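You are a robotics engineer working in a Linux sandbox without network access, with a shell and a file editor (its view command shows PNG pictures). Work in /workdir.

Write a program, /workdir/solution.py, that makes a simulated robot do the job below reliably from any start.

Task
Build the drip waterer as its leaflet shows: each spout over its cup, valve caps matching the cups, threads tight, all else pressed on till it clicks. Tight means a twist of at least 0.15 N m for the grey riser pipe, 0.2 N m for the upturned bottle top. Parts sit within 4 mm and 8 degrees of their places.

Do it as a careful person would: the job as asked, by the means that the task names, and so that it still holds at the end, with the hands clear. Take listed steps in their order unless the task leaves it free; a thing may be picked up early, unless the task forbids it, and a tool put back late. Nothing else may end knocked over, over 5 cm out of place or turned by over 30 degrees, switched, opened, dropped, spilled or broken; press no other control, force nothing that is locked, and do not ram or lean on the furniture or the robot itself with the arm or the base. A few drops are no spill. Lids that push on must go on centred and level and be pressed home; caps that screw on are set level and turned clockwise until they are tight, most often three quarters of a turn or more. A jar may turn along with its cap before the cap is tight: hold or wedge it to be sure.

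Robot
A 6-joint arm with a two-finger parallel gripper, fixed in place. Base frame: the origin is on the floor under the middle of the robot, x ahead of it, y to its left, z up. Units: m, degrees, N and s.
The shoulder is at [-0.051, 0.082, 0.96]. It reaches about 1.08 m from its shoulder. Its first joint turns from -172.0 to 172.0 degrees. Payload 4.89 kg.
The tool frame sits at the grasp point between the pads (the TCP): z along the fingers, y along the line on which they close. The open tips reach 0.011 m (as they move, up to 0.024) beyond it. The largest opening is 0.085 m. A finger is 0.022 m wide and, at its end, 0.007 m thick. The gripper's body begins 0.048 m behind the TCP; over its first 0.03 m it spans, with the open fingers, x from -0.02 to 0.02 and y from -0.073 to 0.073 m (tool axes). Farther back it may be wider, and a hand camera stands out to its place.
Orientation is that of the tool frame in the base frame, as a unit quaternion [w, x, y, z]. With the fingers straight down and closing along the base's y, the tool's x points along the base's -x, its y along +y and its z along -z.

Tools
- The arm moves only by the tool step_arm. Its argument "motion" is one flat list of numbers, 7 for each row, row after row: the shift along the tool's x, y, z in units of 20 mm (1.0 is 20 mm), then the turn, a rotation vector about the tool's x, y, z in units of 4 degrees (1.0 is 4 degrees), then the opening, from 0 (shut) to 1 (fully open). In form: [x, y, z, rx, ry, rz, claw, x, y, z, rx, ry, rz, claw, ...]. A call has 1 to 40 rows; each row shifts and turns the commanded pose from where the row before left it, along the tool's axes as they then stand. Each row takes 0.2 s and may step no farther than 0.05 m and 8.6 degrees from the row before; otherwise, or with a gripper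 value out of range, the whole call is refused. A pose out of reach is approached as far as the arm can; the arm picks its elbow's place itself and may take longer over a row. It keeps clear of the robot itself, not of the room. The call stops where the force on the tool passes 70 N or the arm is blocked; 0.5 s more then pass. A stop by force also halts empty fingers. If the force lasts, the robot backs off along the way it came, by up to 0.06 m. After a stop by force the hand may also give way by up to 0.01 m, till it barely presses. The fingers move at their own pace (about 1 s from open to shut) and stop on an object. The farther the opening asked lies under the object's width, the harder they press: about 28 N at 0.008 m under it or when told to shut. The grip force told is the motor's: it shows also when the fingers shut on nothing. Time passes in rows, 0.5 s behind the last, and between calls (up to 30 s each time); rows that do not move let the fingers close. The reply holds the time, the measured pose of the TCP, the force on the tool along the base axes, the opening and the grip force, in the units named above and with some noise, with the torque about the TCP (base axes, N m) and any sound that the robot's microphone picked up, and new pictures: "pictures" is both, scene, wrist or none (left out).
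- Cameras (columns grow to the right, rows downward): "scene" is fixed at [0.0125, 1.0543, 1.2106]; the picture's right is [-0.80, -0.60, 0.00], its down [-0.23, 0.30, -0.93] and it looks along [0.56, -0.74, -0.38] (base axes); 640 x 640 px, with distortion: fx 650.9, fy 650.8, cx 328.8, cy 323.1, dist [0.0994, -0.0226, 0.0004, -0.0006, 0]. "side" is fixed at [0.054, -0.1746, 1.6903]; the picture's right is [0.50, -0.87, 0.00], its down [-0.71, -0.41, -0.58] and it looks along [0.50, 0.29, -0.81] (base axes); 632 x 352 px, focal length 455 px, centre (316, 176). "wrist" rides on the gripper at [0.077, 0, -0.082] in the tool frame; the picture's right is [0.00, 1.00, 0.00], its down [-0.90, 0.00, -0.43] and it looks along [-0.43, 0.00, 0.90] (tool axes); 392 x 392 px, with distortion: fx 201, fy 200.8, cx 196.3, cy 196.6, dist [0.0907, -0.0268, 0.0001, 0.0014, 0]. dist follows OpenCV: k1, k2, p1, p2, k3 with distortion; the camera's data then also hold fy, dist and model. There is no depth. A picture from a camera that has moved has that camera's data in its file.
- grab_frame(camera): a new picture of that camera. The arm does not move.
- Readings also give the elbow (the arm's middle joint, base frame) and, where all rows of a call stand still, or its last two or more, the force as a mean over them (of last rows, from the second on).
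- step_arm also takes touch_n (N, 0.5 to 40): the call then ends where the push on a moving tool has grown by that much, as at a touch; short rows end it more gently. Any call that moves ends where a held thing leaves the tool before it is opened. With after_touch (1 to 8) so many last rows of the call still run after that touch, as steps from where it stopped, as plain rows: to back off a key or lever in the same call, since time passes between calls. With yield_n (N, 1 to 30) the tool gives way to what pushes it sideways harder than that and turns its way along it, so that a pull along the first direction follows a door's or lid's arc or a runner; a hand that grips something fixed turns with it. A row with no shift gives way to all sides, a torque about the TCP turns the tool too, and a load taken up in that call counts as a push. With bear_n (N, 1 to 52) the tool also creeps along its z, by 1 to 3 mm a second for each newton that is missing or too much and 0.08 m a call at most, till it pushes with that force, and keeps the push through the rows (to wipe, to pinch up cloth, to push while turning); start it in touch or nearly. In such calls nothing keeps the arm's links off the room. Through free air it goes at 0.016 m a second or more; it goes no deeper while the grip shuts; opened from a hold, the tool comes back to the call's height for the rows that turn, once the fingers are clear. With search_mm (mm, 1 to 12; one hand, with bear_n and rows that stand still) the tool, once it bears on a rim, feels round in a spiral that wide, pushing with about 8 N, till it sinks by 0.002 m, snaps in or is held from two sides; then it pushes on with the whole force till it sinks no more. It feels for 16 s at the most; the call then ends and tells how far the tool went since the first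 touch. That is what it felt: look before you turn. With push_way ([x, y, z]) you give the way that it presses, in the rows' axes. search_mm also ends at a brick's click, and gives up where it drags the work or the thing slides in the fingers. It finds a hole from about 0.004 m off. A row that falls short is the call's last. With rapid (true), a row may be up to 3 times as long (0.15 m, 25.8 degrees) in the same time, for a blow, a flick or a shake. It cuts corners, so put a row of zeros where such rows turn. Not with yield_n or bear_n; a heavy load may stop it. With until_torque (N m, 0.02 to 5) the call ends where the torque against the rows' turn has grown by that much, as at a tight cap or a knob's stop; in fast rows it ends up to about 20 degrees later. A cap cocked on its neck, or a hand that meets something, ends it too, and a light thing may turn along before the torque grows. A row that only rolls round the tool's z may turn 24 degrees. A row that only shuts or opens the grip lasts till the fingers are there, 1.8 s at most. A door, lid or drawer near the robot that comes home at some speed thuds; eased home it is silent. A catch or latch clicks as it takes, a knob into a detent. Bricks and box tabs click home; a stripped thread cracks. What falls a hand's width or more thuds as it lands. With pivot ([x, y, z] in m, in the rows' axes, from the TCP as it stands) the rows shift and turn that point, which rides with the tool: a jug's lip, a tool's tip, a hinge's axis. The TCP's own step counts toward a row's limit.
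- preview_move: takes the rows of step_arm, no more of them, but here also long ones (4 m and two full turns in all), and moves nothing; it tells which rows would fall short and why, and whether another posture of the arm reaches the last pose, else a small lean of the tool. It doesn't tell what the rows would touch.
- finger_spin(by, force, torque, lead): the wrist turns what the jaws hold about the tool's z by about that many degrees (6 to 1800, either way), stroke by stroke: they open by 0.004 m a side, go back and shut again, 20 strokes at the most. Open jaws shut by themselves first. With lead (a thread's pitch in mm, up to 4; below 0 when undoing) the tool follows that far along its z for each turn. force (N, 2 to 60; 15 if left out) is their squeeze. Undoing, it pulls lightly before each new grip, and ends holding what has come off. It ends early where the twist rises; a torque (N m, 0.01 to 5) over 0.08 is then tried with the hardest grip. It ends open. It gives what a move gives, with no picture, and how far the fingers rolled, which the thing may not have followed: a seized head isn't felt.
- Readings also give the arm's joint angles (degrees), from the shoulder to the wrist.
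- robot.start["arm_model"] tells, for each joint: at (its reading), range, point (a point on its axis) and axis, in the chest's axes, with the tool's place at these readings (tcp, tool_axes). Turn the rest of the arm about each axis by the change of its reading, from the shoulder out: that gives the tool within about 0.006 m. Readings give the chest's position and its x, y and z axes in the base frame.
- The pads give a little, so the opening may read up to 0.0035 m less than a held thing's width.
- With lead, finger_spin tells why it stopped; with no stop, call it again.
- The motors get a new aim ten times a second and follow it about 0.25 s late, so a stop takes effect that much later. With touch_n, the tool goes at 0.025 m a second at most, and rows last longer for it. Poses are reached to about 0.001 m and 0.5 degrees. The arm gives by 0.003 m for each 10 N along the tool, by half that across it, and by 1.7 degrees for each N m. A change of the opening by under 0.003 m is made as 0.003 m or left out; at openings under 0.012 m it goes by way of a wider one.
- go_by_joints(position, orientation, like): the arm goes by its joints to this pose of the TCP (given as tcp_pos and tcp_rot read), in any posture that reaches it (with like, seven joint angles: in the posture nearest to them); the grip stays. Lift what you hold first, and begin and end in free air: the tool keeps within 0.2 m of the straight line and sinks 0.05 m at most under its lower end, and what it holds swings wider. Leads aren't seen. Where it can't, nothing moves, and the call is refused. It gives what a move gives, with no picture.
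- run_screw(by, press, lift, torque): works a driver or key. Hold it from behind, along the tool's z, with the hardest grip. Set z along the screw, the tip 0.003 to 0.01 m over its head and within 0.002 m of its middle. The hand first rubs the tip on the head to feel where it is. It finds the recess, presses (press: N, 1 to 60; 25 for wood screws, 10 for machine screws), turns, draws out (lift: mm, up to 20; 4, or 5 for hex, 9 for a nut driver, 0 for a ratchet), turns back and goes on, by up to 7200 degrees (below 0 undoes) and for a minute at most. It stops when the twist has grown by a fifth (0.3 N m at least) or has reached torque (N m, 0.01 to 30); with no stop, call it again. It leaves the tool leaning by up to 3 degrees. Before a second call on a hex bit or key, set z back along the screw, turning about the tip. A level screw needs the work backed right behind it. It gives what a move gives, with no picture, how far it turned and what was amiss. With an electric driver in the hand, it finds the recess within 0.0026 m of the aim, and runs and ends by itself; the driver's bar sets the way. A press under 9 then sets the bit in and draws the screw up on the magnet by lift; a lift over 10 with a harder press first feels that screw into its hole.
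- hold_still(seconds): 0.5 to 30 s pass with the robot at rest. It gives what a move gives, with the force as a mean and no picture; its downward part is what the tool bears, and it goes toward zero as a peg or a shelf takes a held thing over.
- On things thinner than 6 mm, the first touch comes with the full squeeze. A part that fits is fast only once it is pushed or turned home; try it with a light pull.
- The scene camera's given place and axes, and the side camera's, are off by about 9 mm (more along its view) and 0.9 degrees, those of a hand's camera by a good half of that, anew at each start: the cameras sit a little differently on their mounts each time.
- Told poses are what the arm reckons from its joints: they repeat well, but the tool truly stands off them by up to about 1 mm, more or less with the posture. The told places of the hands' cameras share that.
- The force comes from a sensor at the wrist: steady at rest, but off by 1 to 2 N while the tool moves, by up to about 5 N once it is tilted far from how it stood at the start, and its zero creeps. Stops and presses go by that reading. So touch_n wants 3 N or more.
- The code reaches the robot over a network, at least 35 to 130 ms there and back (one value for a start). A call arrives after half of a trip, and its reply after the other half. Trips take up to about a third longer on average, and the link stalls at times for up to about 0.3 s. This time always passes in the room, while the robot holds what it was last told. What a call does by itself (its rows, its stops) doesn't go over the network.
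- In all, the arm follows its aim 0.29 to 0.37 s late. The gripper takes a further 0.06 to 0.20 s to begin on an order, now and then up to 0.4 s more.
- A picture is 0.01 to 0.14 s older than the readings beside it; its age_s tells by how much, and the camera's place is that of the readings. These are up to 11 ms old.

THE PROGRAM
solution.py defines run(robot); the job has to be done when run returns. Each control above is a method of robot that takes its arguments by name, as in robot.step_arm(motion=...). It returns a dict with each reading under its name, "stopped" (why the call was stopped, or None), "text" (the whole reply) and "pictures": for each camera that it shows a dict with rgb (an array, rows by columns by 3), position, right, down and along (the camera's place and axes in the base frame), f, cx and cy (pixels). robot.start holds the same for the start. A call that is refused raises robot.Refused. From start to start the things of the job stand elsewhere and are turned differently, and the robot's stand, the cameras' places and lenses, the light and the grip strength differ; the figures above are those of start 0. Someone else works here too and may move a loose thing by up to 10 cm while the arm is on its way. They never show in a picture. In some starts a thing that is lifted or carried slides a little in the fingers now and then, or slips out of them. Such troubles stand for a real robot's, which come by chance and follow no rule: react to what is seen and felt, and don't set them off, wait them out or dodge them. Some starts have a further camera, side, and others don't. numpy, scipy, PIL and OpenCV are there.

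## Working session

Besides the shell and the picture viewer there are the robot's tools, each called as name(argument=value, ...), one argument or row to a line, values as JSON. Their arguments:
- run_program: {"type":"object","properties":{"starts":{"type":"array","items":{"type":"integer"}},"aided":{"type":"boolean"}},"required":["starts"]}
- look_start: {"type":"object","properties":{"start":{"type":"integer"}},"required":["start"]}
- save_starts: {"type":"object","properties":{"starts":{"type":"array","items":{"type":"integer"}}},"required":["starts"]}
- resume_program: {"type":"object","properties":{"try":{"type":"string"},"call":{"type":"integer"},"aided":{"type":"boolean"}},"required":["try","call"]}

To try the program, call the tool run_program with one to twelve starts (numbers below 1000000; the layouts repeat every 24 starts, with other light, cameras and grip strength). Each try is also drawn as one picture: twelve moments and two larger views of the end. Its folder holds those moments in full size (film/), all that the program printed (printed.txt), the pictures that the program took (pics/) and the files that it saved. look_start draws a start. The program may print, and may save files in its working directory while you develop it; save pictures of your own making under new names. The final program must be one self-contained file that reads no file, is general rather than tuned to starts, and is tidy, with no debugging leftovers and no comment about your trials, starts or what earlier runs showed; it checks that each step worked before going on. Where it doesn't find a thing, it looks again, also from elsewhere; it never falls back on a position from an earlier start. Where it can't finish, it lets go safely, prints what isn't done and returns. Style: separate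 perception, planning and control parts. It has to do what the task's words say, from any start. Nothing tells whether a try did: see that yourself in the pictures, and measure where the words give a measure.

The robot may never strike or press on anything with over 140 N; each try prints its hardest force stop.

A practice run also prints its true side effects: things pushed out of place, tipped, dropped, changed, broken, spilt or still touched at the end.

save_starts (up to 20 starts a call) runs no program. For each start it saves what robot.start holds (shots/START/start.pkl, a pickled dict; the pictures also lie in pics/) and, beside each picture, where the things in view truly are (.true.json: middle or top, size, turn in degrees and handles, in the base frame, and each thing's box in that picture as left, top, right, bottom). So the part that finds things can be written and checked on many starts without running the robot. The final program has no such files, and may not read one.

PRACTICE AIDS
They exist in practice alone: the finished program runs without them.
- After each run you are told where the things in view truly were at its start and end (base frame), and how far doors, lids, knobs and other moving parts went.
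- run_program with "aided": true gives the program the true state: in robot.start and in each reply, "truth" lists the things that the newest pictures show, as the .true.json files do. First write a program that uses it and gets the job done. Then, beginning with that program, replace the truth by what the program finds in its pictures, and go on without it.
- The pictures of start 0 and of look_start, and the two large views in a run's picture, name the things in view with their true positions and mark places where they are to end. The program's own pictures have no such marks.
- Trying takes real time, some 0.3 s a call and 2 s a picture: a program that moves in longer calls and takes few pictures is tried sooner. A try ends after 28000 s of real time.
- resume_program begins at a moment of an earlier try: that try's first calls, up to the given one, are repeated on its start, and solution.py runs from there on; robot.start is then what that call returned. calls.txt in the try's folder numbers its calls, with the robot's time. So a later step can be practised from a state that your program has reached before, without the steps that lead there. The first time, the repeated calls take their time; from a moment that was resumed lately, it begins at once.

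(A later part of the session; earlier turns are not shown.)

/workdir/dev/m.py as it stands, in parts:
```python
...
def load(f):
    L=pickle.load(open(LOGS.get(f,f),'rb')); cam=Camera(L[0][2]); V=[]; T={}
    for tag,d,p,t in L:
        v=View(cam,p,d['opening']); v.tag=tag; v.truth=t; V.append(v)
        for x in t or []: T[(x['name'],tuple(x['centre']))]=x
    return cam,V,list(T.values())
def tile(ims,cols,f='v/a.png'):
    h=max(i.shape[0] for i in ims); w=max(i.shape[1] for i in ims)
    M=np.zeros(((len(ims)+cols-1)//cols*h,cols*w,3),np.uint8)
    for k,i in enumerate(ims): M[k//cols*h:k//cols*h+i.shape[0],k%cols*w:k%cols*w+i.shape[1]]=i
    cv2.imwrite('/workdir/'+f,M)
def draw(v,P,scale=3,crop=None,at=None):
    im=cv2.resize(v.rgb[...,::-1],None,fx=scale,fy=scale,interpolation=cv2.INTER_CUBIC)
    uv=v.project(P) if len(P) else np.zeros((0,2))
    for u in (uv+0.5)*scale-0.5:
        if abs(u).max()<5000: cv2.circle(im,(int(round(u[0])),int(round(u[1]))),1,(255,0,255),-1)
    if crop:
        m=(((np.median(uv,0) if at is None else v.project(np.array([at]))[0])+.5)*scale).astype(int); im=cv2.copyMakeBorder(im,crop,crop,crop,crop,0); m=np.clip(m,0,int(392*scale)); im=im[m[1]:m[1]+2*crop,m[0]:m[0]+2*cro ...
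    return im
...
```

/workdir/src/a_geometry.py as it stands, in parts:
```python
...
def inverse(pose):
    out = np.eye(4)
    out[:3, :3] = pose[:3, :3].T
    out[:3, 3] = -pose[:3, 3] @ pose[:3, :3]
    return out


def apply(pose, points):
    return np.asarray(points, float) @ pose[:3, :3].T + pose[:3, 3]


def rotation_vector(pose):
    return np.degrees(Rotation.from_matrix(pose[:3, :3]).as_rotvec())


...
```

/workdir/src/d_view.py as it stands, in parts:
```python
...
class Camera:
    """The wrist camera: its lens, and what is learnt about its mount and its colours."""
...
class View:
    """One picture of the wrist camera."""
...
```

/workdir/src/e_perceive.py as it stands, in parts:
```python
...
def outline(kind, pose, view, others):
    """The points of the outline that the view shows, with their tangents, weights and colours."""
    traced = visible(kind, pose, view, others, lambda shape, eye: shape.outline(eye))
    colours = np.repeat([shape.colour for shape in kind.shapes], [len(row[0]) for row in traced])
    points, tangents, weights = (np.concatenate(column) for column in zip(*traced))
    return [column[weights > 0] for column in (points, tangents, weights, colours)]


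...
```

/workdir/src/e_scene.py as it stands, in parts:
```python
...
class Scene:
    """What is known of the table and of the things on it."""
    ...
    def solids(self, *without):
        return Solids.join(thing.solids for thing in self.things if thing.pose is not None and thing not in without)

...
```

```bash
cd /workdir; grep -n "" runs/018_start0/printed.txt | cut -c1-260 | head -150
```

```text
1:  59s #47 survey [('base', 0.8, 'ERR [ 0.4 -0.1 -0.3] tilt 0/0 yaw -0.2'), ('leaflet', 0.6, ''), ('spout rack', 0.87, ''), ('block', 0.81, ''), ('red cup', 0.65, 'ERR [-0.1 -0.3 -0.3] tilt 0/0 yaw -1.3'), ('yellow cup', 0.57, 'ERR [ 1.2  0.8 -0.3] tilt 0/0 y
2:  59s #47 ===== red cup
3:  81s #56 confirm red cup 0.62 moved [ 0.0003 -0.0002  0.    ] ERR [ 0.2 -0.5 -0.3] tilt 0/0 yaw -1.9
4:  86s #58 grasp (0.033, 0.009, 0.008, 0) 210
5:  86s #59 pre-grasp 0.68 [0.  0.3 0. ] ERR [ 0.2 -0.2 -0.3] tilt 0/0 yaw -1.9
6:  101s #67 in hand [(0.67, array([0., 0.]), 0.0), (0.59, array([-0.3,  1.6]), 0.5), (0.46, array([-5.8, -0.9]), 11.0)] ERR [0.6 0.3 0.9] tilt 0/0 yaw -1.3
7:  101s #67 base 0.7 [-0.2  0.2  0. ] ERR [ 0.1  0.2 -0.3] tilt 0/0 yaw -0.2
8:  102s #69 TEXT stopped in row 11: the force on the tool changed by as much as was asked; the commanded pose now lies on the row's line, as far along as the tool got
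9:  106s #69 lowered [ 0.8 -0.9  1. ] [0.3, -0.6, 0.5]
10:  109s #72 ===== yellow cup
11:  122s #81 confirm yellow cup 0.61 moved [-0.0003 -0.0005  0.    ] ERR [ 0.9  0.3 -0.3] tilt 0/0 yaw 0.3
12:  126s #83 grasp (0.033, 0.009, 0.008, 0) 195
13:  126s #84 pre-grasp 0.69 [0.1 0.2 0. ] ERR [ 1.1  0.4 -0.3] tilt 0/0 yaw 0.3
14:  141s #92 in hand [(0.67, array([0., 0.]), 0.0), (0.58, array([ 0.6, -0. ]), 0.5), (0.44, array([-7.1,  0.1]), 12.8)] ERR [ 0.8 -0.3 -0.2] tilt 0/0 yaw 0.8
15:  141s #92 base 0.72 [-0.1 -0.2  0. ] ERR [ 0.3 -0.3 -0.3] tilt 0/0 yaw -0.2
16:  142s #94 TEXT stopped in row 11: the force on the tool changed by as much as was asked; the commanded pose now lies on the row's line, as far along as the tool got
17:  146s #94 lowered [0.6 0.1 0.4] [1.1, 0.1, 0.5]
18:  149s #97 ===== blue cup
19:  163s #106 confirm blue cup 0.63 moved [ 0.0002 -0.      0.    ] ERR [ 0.1  0.  -0.3] tilt 0/0 yaw 0.2
20:  167s #108 grasp (0.033, 0.009, 0.008, 0) 60
21:  167s #109 pre-grasp 0.59 [0.  0.1 0. ] ERR [ 0.1  0.1 -0.3] tilt 0/0 yaw 0.2
22:  180s #117 in hand [(0.61, array([0., 0.]), 0.0), (0.62, array([-0.8,  0.4]), 0.2), (0.5, array([-11. ,  -3.6]), 22.0)] ERR [0.  0.3 0. ] tilt 0/0 yaw -0.3
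23:  180s #117 base 0.63 [-0.2  0.2  0. ] ERR [ 0.2  0.2 -0.3] tilt 0/0 yaw -0.2
24:  182s #119 TEXT stopped in row 11: the force on the tool changed by as much as was asked; the commanded pose now lies on the row's line, as far along as the tool got
25:  185s #119 lowered [ 0.5 -0.4 -0.2] [0.4, 0.0, -0.5]
26:  188s #122 ===== white cup
27:  202s #131 confirm white cup 0.58 moved [-0.0001 -0.0004  0.    ] ERR [ 1.   0.2 -0.3] tilt 0/0 yaw 1.9
28:  206s #133 grasp (0.033, 0.009, 0.008, 0) 60
29:  206s #134 pre-grasp 0.64 [-0.1 -0.2  0. ] ERR [ 0.9  0.  -0.3] tilt 0/0 yaw 1.9
30:  221s #142 in hand [(0.77, array([0., 0.]), 0.0), (0.66, array([ 0.1, -0.3]), 0.2), (0.47, array([-20.2,   4. ]), 29.8)] ERR [ 0.5 -0.1 -0. ] tilt 0/0 yaw 1.7
31:  221s #142 base 0.64 [-0.2  0.2  0. ] ERR [ 0.2  0.2 -0.3] tilt 0/0 yaw -0.2
32:  223s #144 TEXT stopped in row 11: the force on the tool changed by as much as was asked; the commanded pose now lies on the row's line, as far along as the tool got
33:  226s #144 lowered [-0.3 -0.2  0.4] [0.3, -0.1, 0.1]
34:  229s #147 ===== red valve cap
35:  241s #156 confirm red valve cap 0.75 moved [ 0.0003 -0.0003  0.    ] ERR [ 0.7 -0.4  0.2] tilt 0/0
36:  246s #158 grasp (0.012, 0.004, 0.008, 0) 345
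37:  246s #159 pre-grasp 0.77 [-0.3  0.1  0. ] ERR [ 0.3 -0.3  0.2] tilt 0/0
38:  259s #167 in hand [(0.36, array([-0.,  0.]), 0.0), (0.37, array([-2.8,  4.7]), 2.6), (0.33, array([  6.1, -13.6]), 27.0)] ERR [0.5 0.2 0.1] tilt 0/0
39:  259s #167 base 0.59 [-0.2  0.3  0. ] ERR [ 0.3  0.2 -0.3] tilt 0/0 yaw -0.2
40:  260s #169 TEXT stopped in row 9: the force on the tool changed by as much as was asked; the commanded pose now lies on the row's line, as far along as the tool got
41:  263s #169 lowered [-0.1  0.1  8.1] [0.7, 0.0, 0.2]
42:  263s #170 TEXT the tool went since the first touch: [0.0028, 0.0005, -0.01] | stopped in row 3: it sank and bears again, or is held from two sides; the commanded pose is now the measured one
43:  267s #170 searched [ 2.5  0.3 -2.1] stopped in row 3: it sank and bears again, or is held from two sides; the commanded pose is now the measured one
44:  274s #176 TEXT stopped in row 10: the force on the tool changed by as much as was asked; the commanded pose now lies on the row's line, as far along as the tool got
45:  276s #176 top [-0.2  0.4  3.6]
46:  276s #177 TEXT heard: snap | stopped in row 10: the force on the tool changed by as much as was asked; the commanded pose now lies on the row's line, as far along as the tool got
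47:  279s #177 pushed 22 [0.6822 0.2976 0.8093] ['snap']
48:  280s #179 ===== yellow valve cap
49:  294s #188 confirm yellow valve cap 0.76 moved [ 0.     -0.0005  0.    ] ERR [ 1.  -0.   0.2] tilt 0/0
50:  298s #190 grasp (0.012, 0.004, 0.008, 0) 15
51:  298s #191 pre-grasp 0.69 [-0.3 -0.1  0. ] ERR [ 0.7 -0.1  0.2] tilt 0/0
52:  311s #199 in hand [(0.33, array([-0.,  0.]), 0.0), (0.4, array([-3. ,  3.5]), 2.9), (0.42, array([-7.3,  9.7]), 27.6)] ERR [-0.1  0.2 -0.8] tilt 0/0
53:  311s #199 base 0.61 [-0.1  0.   0. ] ERR [ 0.3 -0.  -0.3] tilt 0/0 yaw -0.2
54:  316s #201 lowered [ 0.6  0.2 -1.9] [3.4, 1.6, 1.5]
55:  324s #207 TEXT stopped in row 4: the force on the tool changed by as much as was asked; the commanded pose now lies on the row's line, as far along as the tool got
56:  326s #207 top [ 0.8 -0.  12.7]
57:  326s #208 TEXT stopped in row 9: the force on the tool changed by as much as was asked; the commanded pose now lies on the row's line, as far along as the tool got
58:  328s #208 pushed 22 [0.6792 0.222  0.8194] []
59:  328s #209 TEXT stopped in row 14: the force on the tool changed by as much as was asked; the commanded pose now lies on the row's line, as far along as the tool got
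60:  332s #209 pushed 40 [0.6808 0.2229 0.8192] []
61:  334s #210 borne [0.6893 0.222  0.8172] [] [9.7, -3.2, 48.5]
62:yellow valve cap: it does not click
63:  340s #213 ===== yellow valve cap
64:  351s #222 confirm yellow valve cap 0.42 moved [0.0081 0.0011 0.    ] ERR [ 4.   0.2 -7.8] tilt 0/34
65:  356s #224 grasp (0.012, 0.004, 0.008, 0) 15
66:  356s #225 pre-grasp 0.44 [-1.6  1.2  0. ] ERR [ 2.4  1.4 -7.8] tilt 0/34
67:  366s #233 in hand [(0.29, array([0., 0.]), 0.0), (0.32, array([-2.9, -0.6]), 4.3), (0.5, array([  7.1, -20.2]), 31.9)] ERR [ 2.1  0.8 -8.8] tilt 0/34
68:  366s #233 base 0.59 [0.1 0.1 0. ] ERR [ 0.5 -0.  -0.3] tilt 0/0 yaw -0.2
69:  368s #235 TEXT stopped in row 4: the force on the tool changed by as much as was asked; the commanded pose now lies on the row's line, as far along as the tool got
70:  369s #235 lowered [ 3.6  1.2 19.4] [0.7, 1.8, -0.2]
71:  369s #236 TEXT the tool went since the first touch: [0.0093, 0.0005, -0.0139] | stopped in row 3: it sank and bears again, or is held from two sides; the commanded pose is now the measured one
72:  382s #236 searched [13.3  1.7  4.8] stopped in row 3: it sank and bears again, or is held from two sides; the commanded pose is now the measured one
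73:yellow valve cap: it is not there to be pressed
74:  395s #243 ===== yellow valve cap
75:  407s #252 confirm yellow valve cap 0.11 moved [-0.0033 -0.0045  0.    ] ERR [-37.7  -6.9  48.2] tilt 1/90
76:  407s #252 searched for yellow valve cap 0.64 [0.725 0.225 0.72 ]
77:  419s #261 confirm yellow valve cap 0.52 moved [0.     0.0004 0.    ] ERR [ 0.2 -0.2 -0.8] tilt 0/90
78:  423s #263 grasp (0.012, 0.004, 0.008, 0) 0
79:  423s #264 pre-grasp 0.5 [-0.3 -1.3  0. ] ERR [-0.1 -1.6 -0.8] tilt 0/90
80:yellow valve cap: the fingers did not get hold of it
81:  432s #269 ===== yellow valve cap
82:  445s #278 confirm yellow valve cap 0.48 moved [ 0.0007 -0.      0.    ] ERR [ 0.6 -0.6 -0.8] tilt 0/90
83:  449s #280 grasp (0.012, 0.004, 0.008, 0) 0
84:  449s #281 pre-grasp 0.51 [-0.4 -1.5  0. ] ERR [ 0.3 -2.1 -0.8] tilt 0/90
85:yellow valve cap: the fingers did not get hold of it
86:  458s #286 ===== yellow valve cap
87:  471s #295 confirm yellow valve cap 0.47 moved [0.0001 0.0003 0.    ] ERR [ 0.4 -0.8 -0.8] tilt 0/90
88:  474s #297 grasp (0.012, 0.004, 0.008, 0) 0
89:  474s #298 pre-grasp 0.56 [-0.5 -1.1  0. ] ERR [-0.1 -1.9 -0.8] tilt 0/90
90:yellow valve cap: the fingers did not get hold of it
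91:  484s #303 ===== blue valve cap
92:  497s #312 confirm blue valve cap 0.68 moved [-0.0006 -0.0003  0.    ] ERR [-0.2  0.1  0.2] tilt 0/0
93:  501s #314 grasp (0.012, 0.004, 0.008, 0) 15
94:  501s #315 pre-grasp 0.43 [0.4 0.3 0. ] ERR [0.1 0.5 0.2] tilt 0/0
95:  513s #323 in hand [(0.38, array([-0.,  0.]), 0.0), (0.41, array([-2.3,  4.5]), 3.2), (0.48, array([-6.6,  8.9]), 30.2)] ERR [0.4 0.1 0.5] tilt 0/0
96:  513s #323 base 0.63 [0.  0.3 0. ] ERR [ 0.4  0.2 -0.3] tilt 0/0 yaw -0.2
97:  516s #325 TEXT stopped in row 13: the force on the tool changed by as much as was asked; the commanded pose now lies on the row's line, as far along as the tool got
98:  519s #325 lowered [1.  0.3 0.5] [4.4, 1.5, -1.2]
99:  527s #331 TEXT stopped in row 5: the force on the tool changed by as much as was asked; the commanded pose now lies on the row's line, as far along as the tool got
100:  529s #331 top [-0.1  0.1 10. ]
101:  529s #332 TEXT stopped in row 9: the force on the tool changed by as much as was asked; the commanded pose now lies on the row's line, as far along as the tool got
102:  532s #332 pushed 22 [0.6761 0.1477 0.8194] []
103:  535s #333 pushed 40 [0.6784 0.1476 0.8188] []
104:  538s #334 borne [0.6838 0.1468 0.8171] [] [12.6, -2.2, 51.3]
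105:blue valve cap: it does not click
106:  543s #337 ===== blue valve cap
107:  554s #346 confirm blue valve cap 0.41 moved [ 0.0067 -0.0002  0.    ] ERR [ 3.2  0.3 -5.3] tilt 0/30
108:  559s #348 grasp (0.012, 0.004, 0.008, 0) 15
109:  559s #349 pre-grasp 0.54 [-1.6  0.   0. ] ERR [ 1.5  0.3 -5.3] tilt 0/30
110:  568s #357 in hand [(0.39, array([0., 0.]), 0.0), (0.41, array([-4.5,  2.6]), 1.9), (0.49, array([  6.4, -18.3]), 32.7)] ERR [ 1.   0.5 -5.3] tilt 0/31
111:  568s #357 base 0.64 [-0.1  0.   0. ] ERR [ 0.3 -0.  -0.3] tilt 0/0 yaw -0.2
112:  570s #359 TEXT stopped in row 7: the force on the tool changed by as much as was asked; the commanded pose now lies on the row's line, as far along as the tool got
113:  572s #359 lowered [ 4.  -0.2 15.7] [0.1, 2.3, 0.3]
114:  572s #360 TEXT the tool went since the first touch: [0.0026, -0.0002, -0.0058] | stopped in row 3: it sank and bears again, or is held from two sides; the commanded pose is now the measured one
115:  576s #360 searched [ 7.5 -0.5  7.8] stopped in row 3: it sank and bears again, or is held from two sides; the commanded pose is now the measured one
116:  582s #364 in hand [(0.43, array([ 0., -0.]), 0.0), (0.62, array([-1.9,  3.6]), 6.4), (0.61, array([-7.6, -9. ]), 29.2)] ERR [ 0.4 -7.   4. ] tilt 0/135
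117:  582s #364 base 0.63 [0.3 0.  0. ] ERR [ 0.7 -0.  -0.3] tilt 0/0 yaw -0.2
118:  583s #366 TEXT stopped in row 6: the force on the tool changed by as much as was asked; the commanded pose now lies on the row's line, as far along as the tool got
119:  585s #366 lowered [-0.2  0.4 11.8] [0.3, 0.9, -0.5]
120:  585s #367 TEXT the tool went since the first touch: [-0.0003, 0.0076, -0.0093] | stopped in row 3: it sank and bears again, or is held from two sides; the commanded pose is now the measured one
121:  592s #367 searched [-0.3  7.9  2.4] stopped in row 3: it sank and bears again, or is held from two sides; the commanded pose is now the measured one
122:blue valve cap: it is not there to be pressed
123:  606s #374 ===== blue valve cap
124:  618s #383 confirm blue valve cap 0.0 moved [-0.0006  0.0007  0.    ] ERR [ 30.7 -20.6  27.8] tilt 1/90
125:  618s #383 searched for blue valve cap 0.03 [0.533 0.147 0.72 ]
126:  632s #392 searched for blue valve cap 0.0 None
127:  653s #407 searched for blue valve cap 0.0 None
128:  702s #455 searched for blue valve cap 0.0 None
129:blue valve cap: it is not to be found
130:  704s #456 ===== blue valve cap
131:  722s #471 searched for blue valve cap 0.0 None
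132:  770s #519 searched for blue valve cap 0.0 None
133:blue valve cap: it is not to be found
134:  772s #520 ===== blue valve cap
135:  790s #535 searched for blue valve cap 0.0 None
136:  840s #583 searched for blue valve cap 0.0 None
137:blue valve cap: it is not to be found
138:  842s #584 ===== white valve cap
139:  855s #593 confirm white valve cap 0.69 moved [-0.0005 -0.0003  0.    ] ERR [ 0.7 -0.2  0.2] tilt 0/0
140:  859s #595 grasp (0.012, 0.004, 0.008, 0) 15
141:  859s #596 pre-grasp 0.57 [-0.4 -0.3  0. ] ERR [ 0.3 -0.5  0.2] tilt 0/0
142:  872s #604 in hand [(0.61, array([0., 0.]), 0.0), (0.61, array([-1.5,  3.2]), 3.6), (0.58, array([-1.3,  3. ]), 3.6)] ERR [ 0.8 -0.  -0.8] tilt 0/0
143:  872s #604 base 0.62 [0.1 0.1 0. ] ERR [ 0.4 -0.  -0.3] tilt 0/0 yaw -0.1
144:  874s #606 TEXT stopped in row 10: the force on the tool changed by as much as was asked; the commanded pose now lies on the row's line, as far along as the tool got
145:  877s #606 lowered [1.9 0.4 5.7] [1.4, 0.8, -0.2]
146:  877s #607 TEXT the tool went since the first touch: [0.0007, -0.0001, -0.0073] | stopped in row 3: it sank and bears again, or is held from two sides; the commanded pose is now the measured one
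147:  880s #607 searched [ 2.4  0.1 -1.3] stopped in row 3: it sank and bears again, or is held from two sides; the commanded pose is now the measured one
148:  886s #613 TEXT stopped in row 9: the force on the tool changed by as much as was asked; the commanded pose now lies on the row's line, as far along as the tool got
149:  889s #613 top [0.9 0.1 2.4]
150:  889s #614 TEXT heard: snap | stopped in row 8: the force on the tool changed by as much as was asked; the commanded pose now lies on the row's line, as far along as the tool got
```

View /workdir/runs/018_start0/film.png

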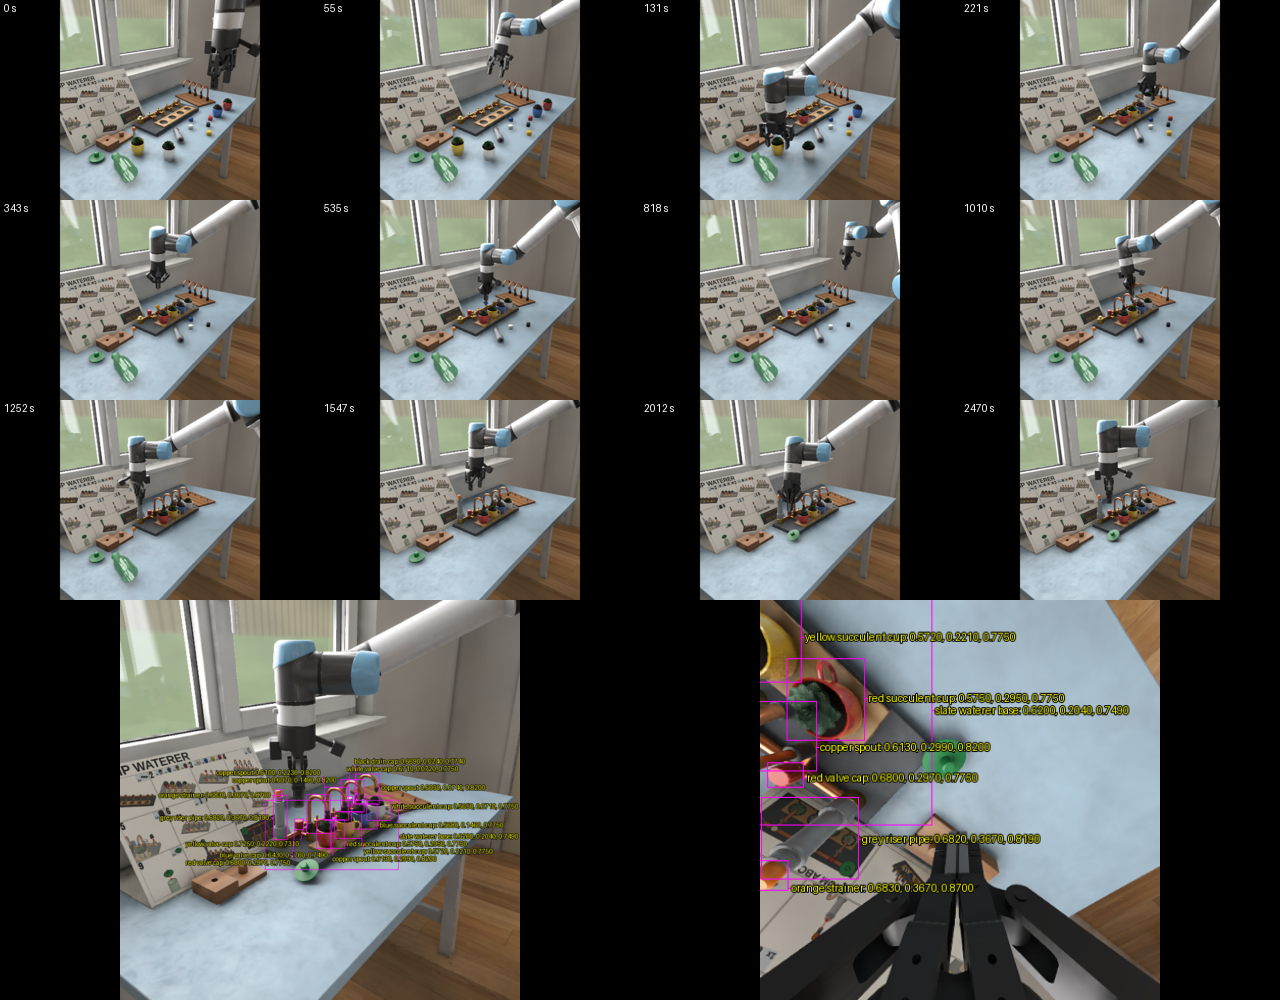

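```bash
cd /workdir; grep -n "" runs/018_start0/printed.txt | grep -v "TEXT stopped in row" | cut -c1-240 | sed -n '135,290p'; head -1 runs/018_start0/printed.txt
```

```text
152:  892s #616 ===== red cup's spout
153:  906s #625 confirm red cup's spout 0.74 moved [0.0004 0.0003 0.    ] ERR [-0.3 -0.7 -0.3] tilt 0/1 yaw -0.4
154:  911s #627 grasp (0.037, 0.006, 0.008, 12) 210
155:  911s #628 pre-grasp 0.68 [-0.1 -0.2  0. ] ERR [-0.4 -0.9 -0.3] tilt 0/1 yaw -0.4
156:  925s #636 in hand [(0.47, array([-0.,  0.]), 0.0), (0.59, array([-1.2,  1.1]), 1.3), (0.58, array([-1.5,  1.4]), 1.1)] ERR [0.6 1.1 0.5] tilt 0/1 yaw -0.5
157:  925s #636 base 0.7 [-0.1  0.4  0. ] ERR [ 0.3  0.4 -0.3] tilt 0/0 yaw -0.2
159:  930s #638 lowered [ 0.3 -0.1  0.9] [0.1, 1.5, 1.0]
160:  930s #639 TEXT heard: snap | stopped in row 8: the force on the tool changed by as much as was asked; the commanded pose now lies on the row's line, as far along as the tool got
161:  932s #639 pushed 22 [0.6458 0.3004 0.8197] ['snap']
162:  936s #642 ===== yellow cup's spout
163:  949s #651 confirm yellow cup's spout 0.72 moved [ 0.0003 -0.      0.    ] ERR [ 0.2 -0.4 -0.3] tilt 0/1 yaw -0.2
164:  954s #653 grasp (0.037, 0.006, 0.008, 12) 195
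165:  954s #654 pre-grasp 0.74 [-0.2  0.4  0. ] ERR [ 0.   0.  -0.3] tilt 0/1 yaw -0.2
166:  968s #662 in hand [(0.36, array([0., 0.]), 0.0), (0.37, array([ 0.9, -4. ]), 0.4), (0.3, array([ 2. , -6.1]), 5.7)] ERR [ 0.5  1.  -0.8] tilt 0/1 yaw -2.5
167:  968s #662 base 0.66 [-0.2  0.1  0. ] ERR [ 0.2  0.  -0.3] tilt 0/0 yaw -0.2
169:  973s #664 lowered [-0.1  0.2  5.6] [0.3, 1.3, 0.9]
170:  973s #665 TEXT heard: snap | stopped in row 8: the force on the tool changed by as much as was asked; the commanded pose now lies on the row's line, as far along as the tool got
171:  975s #665 pushed 22 [0.6427 0.2243 0.8191] ['snap']
172:  978s #668 ===== blue cup's spout
173:  992s #677 confirm blue cup's spout 0.73 moved [-0.0008  0.0003  0.    ] ERR [-0.2 -0.8 -0.3] tilt 0/1 yaw -0.4
174:  997s #679 grasp (0.037, 0.006, 0.008, 12) 195
175:  997s #680 pre-grasp 0.72 [ 0.  -0.2  0. ] ERR [-0.2 -0.9 -0.3] tilt 0/1 yaw -0.4
176:  1010s #688 in hand [(0.47, array([-0.,  0.]), 0.0), (0.49, array([-0.4, -0.6]), 1.4), (0.54, array([-0.2, -1.1]), 2.0)] ERR [ 1.1  0.9 -0.6] tilt 0/2 yaw -0.1
177:  1010s #688 base 0.68 [-0.3  0.2  0. ] ERR [ 0.1  0.1 -0.3] tilt 0/0 yaw -0.1
179:  1016s #690 lowered [0.6 0.  1.7] [0.4, 1.7, 0.5]
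180:  1016s #691 TEXT heard: snap | stopped in row 8: the force on the tool changed by as much as was asked; the commanded pose now lies on the row's line, as far along as the tool got
181:  1018s #691 pushed 22 [0.6417 0.1498 0.8179] ['snap']
182:  1021s #694 ===== white cup's spout
183:  1035s #703 confirm white cup's spout 0.73 moved [-0.0008  0.0001  0.    ] ERR [-0.5 -1.4 -0.3] tilt 0/1 yaw -0.1
184:  1040s #705 grasp (0.037, 0.006, 0.008, 0) 180
185:  1040s #706 pre-grasp 0.63 [0.7 1.5 0. ] ERR [ 0.2  0.1 -0.3] tilt 0/1 yaw -0.1
186:  1053s #714 in hand [(0.49, array([-0.,  0.]), 0.0), (0.44, array([8.7, 0.8]), 5.7), (0.39, array([-12.5,  -7.4]), 11.6)] ERR [ 0.8  0.7 -0.8] tilt 0/1 yaw -0.2
187:  1053s #714 base 0.66 [0.1 0.2 0. ] ERR [ 0.4  0.1 -0.3] tilt 0/0 yaw -0.2
189:  1058s #716 lowered [-0.3 -0.4  1. ] [0.0, 0.5, 0.7]
190:  1058s #717 TEXT heard: snap | stopped in row 8: the force on the tool changed by as much as was asked; the commanded pose now lies on the row's line, as far along as the tool got
191:  1061s #717 pushed 22 [0.6337 0.0734 0.8189] ['snap']
192:  1064s #720 ===== drain cap
193:  1077s #729 confirm drain cap 0.74 moved [-0.0001 -0.0002  0.    ] ERR [-0.  -0.4 -0.3] tilt 0/0
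194:  1082s #731 grasp (0.012, 0.004, 0.008, 0) 0
195:  1082s #732 pre-grasp 0.42 [ 0.5 -0.2  0. ] ERR [ 0.4 -0.6 -0.3] tilt 0/0
196:  1097s #740 in hand [(0.41, array([0., 0.]), 0.0), (0.51, array([-3.8,  5.4]), 3.5), (0.49, array([-13. ,  16.8]), 32.1)] ERR [ 0.9  0.  -0.5] tilt 0/0
197:  1097s #740 base 0.54 [-0.4 -0.1  0. ] ERR [ 0.2 -0.  -0.3] tilt 0/0 yaw -0.3
199:  1101s #742 lowered [0.5 0.  5.7] [-0.3, 0.4, 0.4]
200:  1101s #743 TEXT the tool went since the first touch: [0.0044, -0.0004, -0.0099] | stopped in row 3: it sank and bears again, or is held from two sides; the commanded pose is now the measured one
201:  1108s #743 searched [ 5.  -0.3 -4.2] stopped in row 3: it sank and bears again, or is held from two sides; the commanded pose is now the measured one
203:  1116s #749 top [0.2 0.2 5.5]
204:  1116s #750 TEXT heard: snap | stopped in row 9: the force on the tool changed by as much as was asked; the commanded pose now lies on the row's line, as far along as the tool got
205:  1119s #750 pushed 22 [0.6742 0.0237 0.8082] ['snap']
206:  1120s #752 ===== riser pipe
207:  1135s #761 confirm riser pipe 0.71 moved [ 0.     -0.0002  0.    ] ERR [ 0.9 -0.3 -0.4] tilt 93/93
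208:  1144s #763 grasp (0.074, 0.004, 0.008, -90) 360.0
209:  1144s #764 pre-grasp 0.56 [-0.1  0.4  0. ] ERR [ 0.7 -0.1 -0.4] tilt 93/93
210:  1157s #772 in hand [(0.72, array([-0.,  0.]), 0.0), (0.7, array([0.6, 2.1]), 1.6), (0.66, array([0.6, 2. ]), 1.6)] ERR [ 1.1  0.6 -0.1] tilt 92/92
211:  1157s #772 base 0.0 [0. 0. 0.] ERR [ 0.4 -0.1 -0.3] tilt 0/0 yaw -0.2
213:  1162s #774 lowered [0.2 0.4 0.2] [0.2, 0.8, 0.7]
214:  1178s #785 confirm riser pipe 0.72 moved [ 0.0051 -0.0033  0.    ] ERR [0.5 0.6 0.9] tilt 93/94
215:  1183s #787 grasp (0.074, 0.004, 0.008, -55) 359.90155876729546
216:  1183s #788 pre-grasp 0.74 [1.  0.2 0. ] ERR [1.1 1.  0.9] tilt 93/94
217:  1196s #796 in hand [(0.63, array([0., 0.]), 0.0), (0.59, array([ 1.2, -2.3]), 3.2), (0.56, array([ 1.2, -2.4]), 3.2)] ERR [ 0.3 -0.4  0.6] tilt 0/1
218:  1196s #796 base 0.56 [ 0.1 -0.   0. ] ERR [-0.4  0.3 -0.3] tilt 0/0 yaw -0.5
220:  1200s #798 lowered [-0.5  0.3  7.1] [0.7, -2.3, -0.2]
221:  1228s #805 stroke 37 1.6 over seat 5.5 0.0 [-0.14, 0.15, 0.02] [-0.2, -0.5, 4.6] None
222:  1230s #806 open [-0.12, 0.11, -0.01]
223:  1252s #809 stroke 37 1.2 over seat 4.3 0.0 [-0.35, -0.13, 0.02] [-1.7, -3.4, 5.1] None
224:  1254s #810 open [-0.1, 0.06, -0.01]
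225:  1277s #813 stroke 37 1.7 over seat 2.6 -0.02 [-0.16, 0.16, 0.02] [-1.0, -3.1, 5.1] None
226:  1279s #814 open [-0.15, 0.12, -0.01]
228:  1298s #817 stroke 21 0.8 over seat 1.8 -0.01 [-0.08, 0.0, -0.1] [0.5, 0.0, 1.1] stopped in row 23: the torque grew by the amount asked; the commanded pose is now the measured one
229:  1307s #825 twists [0.1  0.14 0.14 0.17 0.19 0.21 0.22 0.25]
230:  1308s #826 open [-0.12, 0.0, -0.02]
231:  1311s #828 ===== strainer
232:  1322s #837 confirm strainer 0.66 moved [0.0001 0.0003 0.    ] ERR [1.2 0.1 0.2] tilt 0/0
233:  1325s #839 grasp (0.034, 0.002, 0.008, 0) 45
234:  1325s #840 pre-grasp 0.59 [-0.1  0.2  0. ] ERR [1.1 0.4 0.2] tilt 0/0
235:  1337s #848 in hand [(0.4, array([0., 0.]), 0.0), (0.36, array([-4.4,  8.2]), 0.1), (0.37, array([ 14.8, -28.2]), 5.5)] ERR [ 1.2  0.1 -0.2] tilt 0/1
236:  1337s #848 base 0.69 [0.1 0.  0. ] ERR [ 0.3  0.1 -0.3] tilt 0/0 yaw -0.3
238:  1344s #850 lowered [0.5 0.3 0.6] [0.1, 0.2, 0.7]
239:  1347s #853 ===== bottle top
240:  1360s #862 confirm bottle top 0.84 moved [-0.0001 -0.0002  0.    ] 
241:  1367s #864 grasp (0.085, 0.016, 0.008, 45) 180.0
242:  1367s #865 pre-grasp 0.46 [-1.9 -8.   0. ] 
243:  1381s #873 in hand [(0.33, array([-0., -0.]), 0.0), (0.34, array([-0.8,  2.3]), 0.4), (0.34, array([ -9.4, -15.2]), 8.1)] 
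244:  1381s #873 base 0.04 [-2.1  0.1  0. ] ERR [-1.6  0.  -0.3] tilt 0/0 yaw -0.2
245:  1397s #882 confirm base 0.52 moved [-0.      0.0001  0.    ] ERR [ 0.4  0.  -0.3] tilt 0/0 yaw -0.3
246:  1402s #885 in hand [(0.6, array([0., 0.]), 0.0), (0.5, array([0.4, 1. ]), 0.5), (0.48, array([0.5, 1.2]), 0.6)] 
247:  1402s #885 base 0.05 [-3.3  1.   0. ] ERR [-0.3  0.  -0.3] tilt 0/0 yaw 0.6
248:  1417s #894 confirm base 0.52 moved [-0.0003 -0.      0.    ] ERR [ 0.1 -0.  -0.3] tilt 0/0 yaw -0.3
249:  1422s #897 in hand [(0.59, array([0., 0.]), 0.0), (0.52, array([1.1, 2.1]), 1.1), (0.49, array([1., 2.]), 1.0)] 
250:  1422s #897 base 0.08 [-1.7  0.2  0. ] ERR [-1.   0.  -0.3] tilt 0/0 yaw -0.1
251:  1438s #906 confirm base 0.51 moved [ 0.0001 -0.0003  0.    ] ERR [ 0.3 -0.3 -0.3] tilt 0/0 yaw -0.3
252:bottle top: it does not slide onto its seat
253:  1438s #907 TEXT heard: thud, thud
254:  1440s #908 TEXT heard: thud
255:  1442s #908 ===== bottle top
256:  1454s #917 confirm bottle top 0.03 moved [0.0006 0.0023 0.    ] 
257:  1454s #917 searched for bottle top 0.0 None
258:  1468s #926 searched for bottle top 0.12 [0.554 0.286 0.732]
259:  1490s #941 searched for bottle top 0.22 [0.612 0.719 0.748]
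260:  1503s #950 confirm bottle top 0.16 moved [-0.0103 -0.0042  0.    ] 
261:  1503s #950 searched for bottle top 0.17 [0.602 0.669 0.748]
262:  1556s #998 searched for bottle top 0.18 [0.733 0.673 0.748]
263:bottle top: it is not to be found
264:  1560s #999 ===== bottle top
265:  1577s #1014 searched for bottle top 0.28 [0.611 0.692 0.77 ]
266:  1596s #1024 confirm bottle top 0.14 moved [0.0012 0.001  0.    ] 
267:  1596s #1024 searched for bottle top 0.28 [0.611 0.692 0.77 ]
268:  1609s #1033 confirm bottle top 0.14 moved [-0.0009  0.0014  0.    ] 
269:  1658s #1081 searched for bottle top 0.21 [0.586 0.704 0.748]
270:  1670s #1090 confirm bottle top 0.14 moved [0.0047 0.0001 0.    ] 
271:  1670s #1090 searched for bottle top 0.17 [0.633 0.688 0.748]
272:bottle top: it is not to be found
273:  1670s #1091 TEXT out of reach, approached as far as the arm can: row 6 (row 6: joint 3 at its end (1 is at the shoulder); short by 0.011 m and 0.0 degrees)
274:  1673s #1091 ===== bottle top
275:  1692s #1106 searched for bottle top 0.23 [0.609 0.716 0.748]
276:  1712s #1116 confirm bottle top 0.16 moved [-0.0048 -0.0028  0.    ] 
277:  1712s #1116 searched for bottle top 0.2 [0.602 0.67  0.748]
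278:  1762s #1164 searched for bottle top 0.19 [0.6   0.658 0.748]
279:bottle top: it is not to be found
280:  1765s #1165 ===== bottle top
281:  1783s #1180 searched for bottle top 0.24 [0.611 0.711 0.748]
282:  1802s #1190 confirm bottle top 0.14 moved [-0.0092  0.0012  0.    ] 
283:  1802s #1190 searched for bottle top 0.16 [0.613 0.644 0.748]
284:  1853s #1238 searched for bottle top 0.19 [0.601 0.657 0.748]
285:bottle top: it is not to be found
286:  1856s #1239 ===== lid
287:  1867s #1248 confirm lid 0.72 moved [-0.0007  0.0003  0.    ] 
288:  1870s #1250 grasp (0.024, 0.008, 0.008, 0) 30
289:  1870s #1251 pre-grasp 0.78 [ 0.2 -0.1  0. ] 
290:  1883s #1259 in hand [(0.57, array([-0., -0.]), 0.0), (0.48, array([ 1.1, -1.7]), 3.0), (0.44, array([ 1.2, -1.8]), 3.1)] 
291:  1883s #1259 base 0.7 [-0.2  0.4  0. ] ERR [ 0.3  0.  -0.3] tilt 0/0 yaw -0.2
292:  1888s #1261 lowered [ 0.4  0.2 -3.5] [0.2, 0.4, 0.1]
293:  1888s #1262 TEXT heard: thud
294:lid: it is not there to be pressed
295:  1900s #1268 ===== lid
296:  1912s #1277 confirm lid 0.0 moved [-0.0046  0.0021  0.    ] 
297:  1912s #1277 searched for lid 0.53 [0.548 0.422 0.72 ]
298:  1924s #1286 confirm lid 0.35 moved [ 0.0026 -0.001   0.    ] 
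299:  1924s #1286 searched for lid 0.46 [0.547 0.431 0.72 ]
300:  1936s #1295 confirm lid 0.34 moved [ 0.0044 -0.0097  0.    ] 
301:  1954s #1304 searched for lid 0.4 [0.545 0.428 0.72 ]
302:  1968s #1313 confirm lid 0.35 moved [ 0.0062 -0.0057  0.    ] 
303:  1968s #1313 searched for lid 0.39 [0.544 0.428 0.72 ]
304:  1980s #1322 confirm lid 0.38 moved [ 0.0071 -0.0031  0.    ] 
305:  1999s #1337 searched for lid 0.3 [0.57 0.42 0.72]
306:  2016s #1346 confirm lid 0.2 moved [ 0.0017 -0.0007  0.    ] 
307:  2016s #1346 searched for lid 0.27 [0.554 0.407 0.72 ]
308:  2028s #1355 confirm lid 0.32 moved [0.0034 0.0003 0.    ] 
309:  2081s #1403 searched for lid 0.21 [0.533 0.413 0.72 ]
310:  2093s #1412 confirm lid 0.25 moved [-0.0006  0.0012  0.    ] 
311:  2093s #1412 searched for lid 0.15 [0.567 0.443 0.72 ]
312:lid: it is not to be found
313:  2095s #1413 ===== lid
314:  2114s #1428 searched for lid 0.53 [0.55  0.422 0.72 ]
315:  2130s #1437 confirm lid 0.36 moved [ 0.0003 -0.0006  0.    ] 
316:  2130s #1437 searched for lid 0.44 [0.55  0.432 0.72 ]
317:  2142s #1446 confirm lid 0.34 moved [ 0.0005 -0.0099  0.    ] 
  59s #47 survey [('base', 0.8, 'ERR [ 0.4 -0.1 -0.3] tilt 0/0 yaw -0.2'), ('leaflet', 0.6, ''), ('spout rack', 0.87, ''), ('block', 0.81, ''), ('red cup', 0.65, 'ERR [-0.1 -0.3 -0.3] tilt 0/0 yaw -1.3'), ('yellow cup', 0.57, 'ERR [ 1.2  0.8 -0.3] tilt 0/0 yaw -0.1'), ('blue cup', 0.68, 'ERR [-0.4  0.  -0.3] tilt 0/0 yaw -1.9'), ('white cup', 0.61, 'ERR [ 1.3  1.  -0.3] tilt 0/0 yaw 4.7'), ('red valve cap', 0.81, 'ERR [ 0.4 -0.1  0.2] tilt 0/0'), ('yellow valve cap', 0.76, 'ERR [1.  0.5 0.2] tilt 0/0'), ('blue valve cap', 0.83, 'ERR [0.3 0.4 0.2] tilt 0/0'), ('white valve cap', 0.77, 'ERR [1.2 0.1 0.2] tilt 0/0'), ("red cup's spout", 0.75, 'ERR [-0.8 -0.9 -0.3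] tilt 0/1 yaw -0.2'), ("yellow cup's spout", 0.75, 'ERR [-0.2 -0.3 -0.3] tilt 0/1 yaw 0.1'), ("blue cup's spout", 0.82, 'ERR [-0.8 -1.  -0.3] tilt 0/1 yaw 0.1'), ("white cup's spout", 0.79, 'ERR [ 0.1 -0.4 -0.3] tilt 0/1 yaw 0.2'), ('drain cap', 0.8, 'ERR [ 0.1 -0.2 -0.3] tilt 0/0'), ('riser pipe', 0.69, 'ERR [ 0.9 -0.1 -0.4] tilt 93/93'), ('strainer', 0.66, 'ERR [ 1.1 -0.1  0.2] tilt 0/0'), ('bottle top', 0.8, ''), ('lid', 0.79, '')]
```

```bash
cd /workdir; cat >> dev/m.py <<'E'
def loadrun(n,start=None):
    f=glob.glob('/workdir/runs/%03d_start%s/log.pkl'%(n,'*' if start is None else start))[0]
    L=pickle.load(open(f,'rb')); cam=Camera(L[0]['picture'])
    for e in L: e['view']=View(cam,e['picture'],e['opening'])
    cam.correction=L[-1]['correction']
    return cam,L
def scene_of(e):
    sc=Scene(); sc.level,sc.low,sc.high=e['table']
    for t,p in zip(sc.things,e['poses']): t.pose=p
    return sc
def named(sc,n): return [t for t in sc.things if t.name==n][0]
E
cat > dev/r1.py <<'E'
exec(open('/workdir/dev/m.py').read())
cam,L=loadrun(18); ims=[]; seen=set()
for e in L:
    if 'check_before_setting' in e['by'] and e['held'] not in seen:
        seen.add(e['held']); sc=scene_of(e); p=named(sc,e['held']); v=e['view']; P=v.tool@e['hold']
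        pts=apply(P,outline(p.kind,P,v,sc.solids(p))[0])
        im=draw(v,pts,3)[450:950,338:838]; ims.append(cv2.resize(im,(375,375),interpolation=cv2.INTER_AREA))
tile([ims[i] for i in (0,3,4,5,6,7,8,12,13,14,15,16)],4)
E
python dev/r1.py
```

```text
(no output)
```

View /workdir/v/a.png

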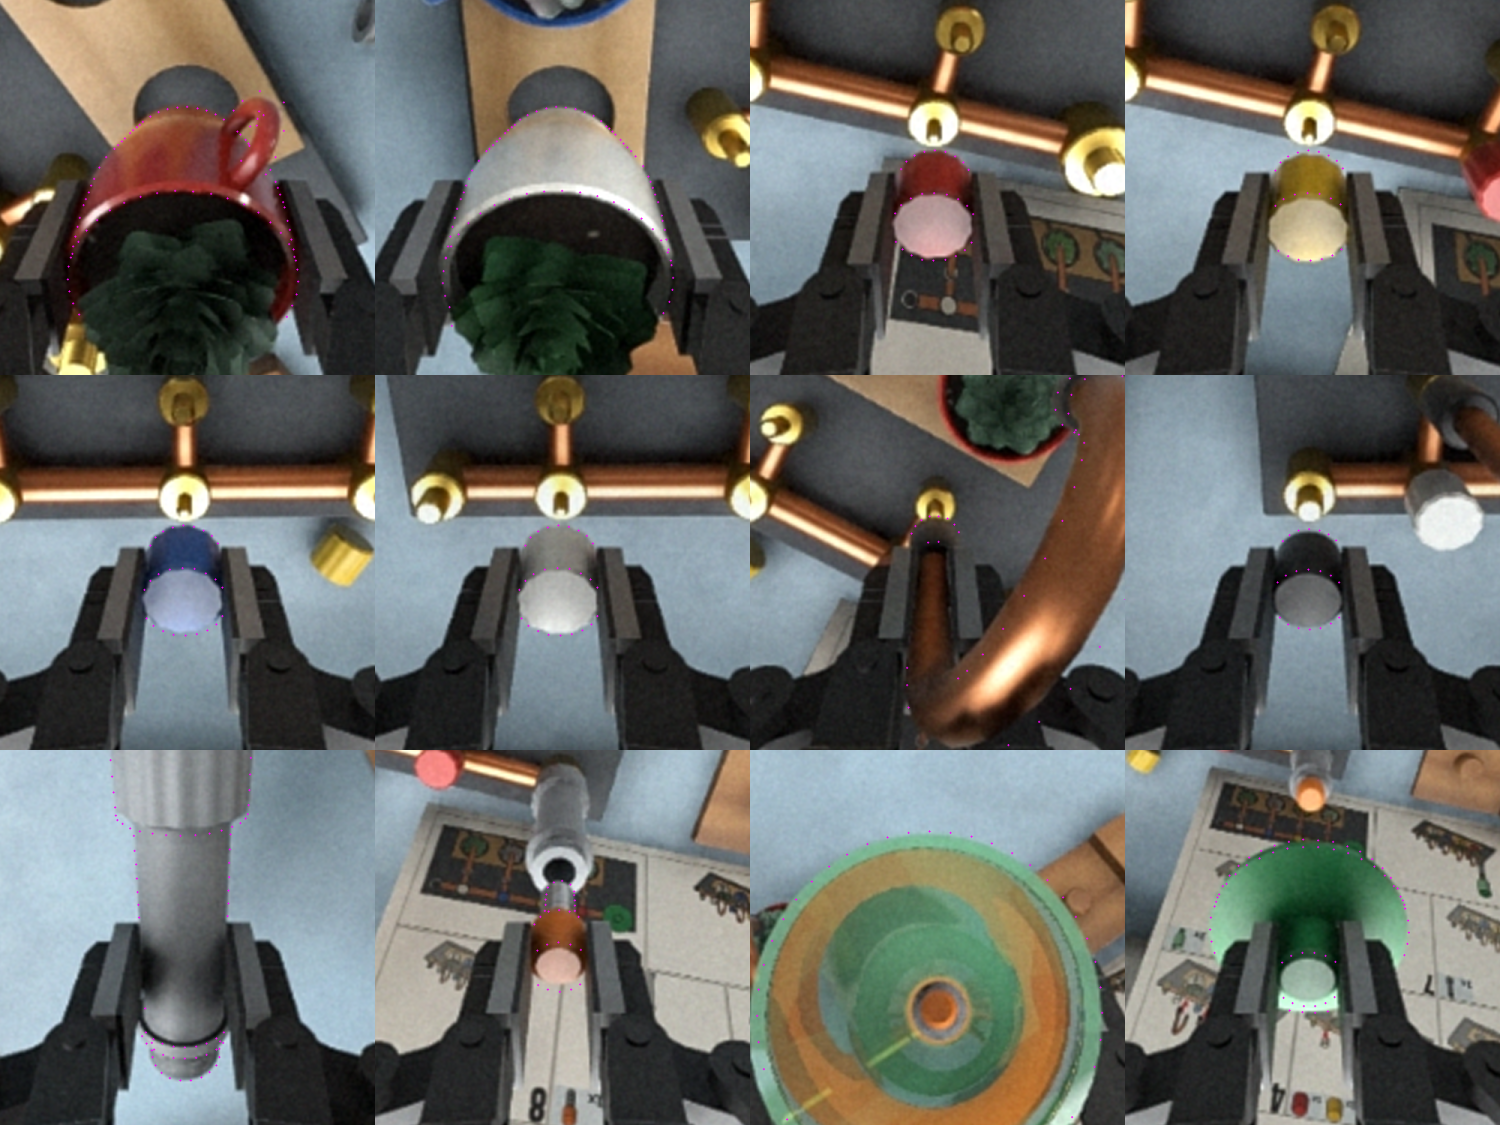

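```bash
cd /workdir; cat > dev/r2.py <<'E'
exec(open('/workdir/dev/m.py').read())
cam,L=loadrun(18); ims=[]
print(cam.correction[:3,3]*1000,rotation_vector(cam.correction))
for name,calls in (('red valve cap',(159,163,167)),('yellow valve cap',(191,195,199)),('drain cap',(732,736,740))):
  for c in calls:
    e=min(L,key=lambda e:abs(e['call']-c)); sc=scene_of(e); p=named(sc,name); v=e['view']; P=v.tool@e['hold'] if e['held'] else p.pose
    pts=apply(P,outline(p.kind,P,v,sc.solids(p))[0]); print(e['call'],e['by'],(inverse(v.tool)@P)[:3,3]*1000)
    ims.append(draw(v,pts,6,240))
tile(ims,3)
E
python dev/r2.py
```

```text
[ 2.1718 -2.1241 -4.7206] [ 0.3622 -0.1912  0.4709]
159 ['check_before_grasp', 'take', 'fetch', 'install'] [-0.8087 -0.4011 92.3852]
163 ['SNAP', 'take', 'fetch', 'install'] [ 0.      0.     32.2267]
167 ['check_before_setting', 'set_down', 'install', 'run'] [-0.      0.     32.2267]
191 ['check_before_grasp', 'take', 'fetch', 'install'] [-0.4406  0.2566 92.0764]
195 ['SNAP', 'take', 'fetch', 'install'] [ 0.     -0.     32.2267]
199 ['check_before_setting', 'set_down', 'install', 'run'] [-0.     -0.     32.2267]
732 ['check_before_grasp', 'take', 'fetch', 'install'] [ 0.376  -0.3206 91.0834]
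736 ['SNAP', 'take', 'fetch', 'install'] [-0.    -0.    32.339]
740 ['check_before_setting', 'set_down', 'install', 'run'] [ 0.     0.    32.339]
```

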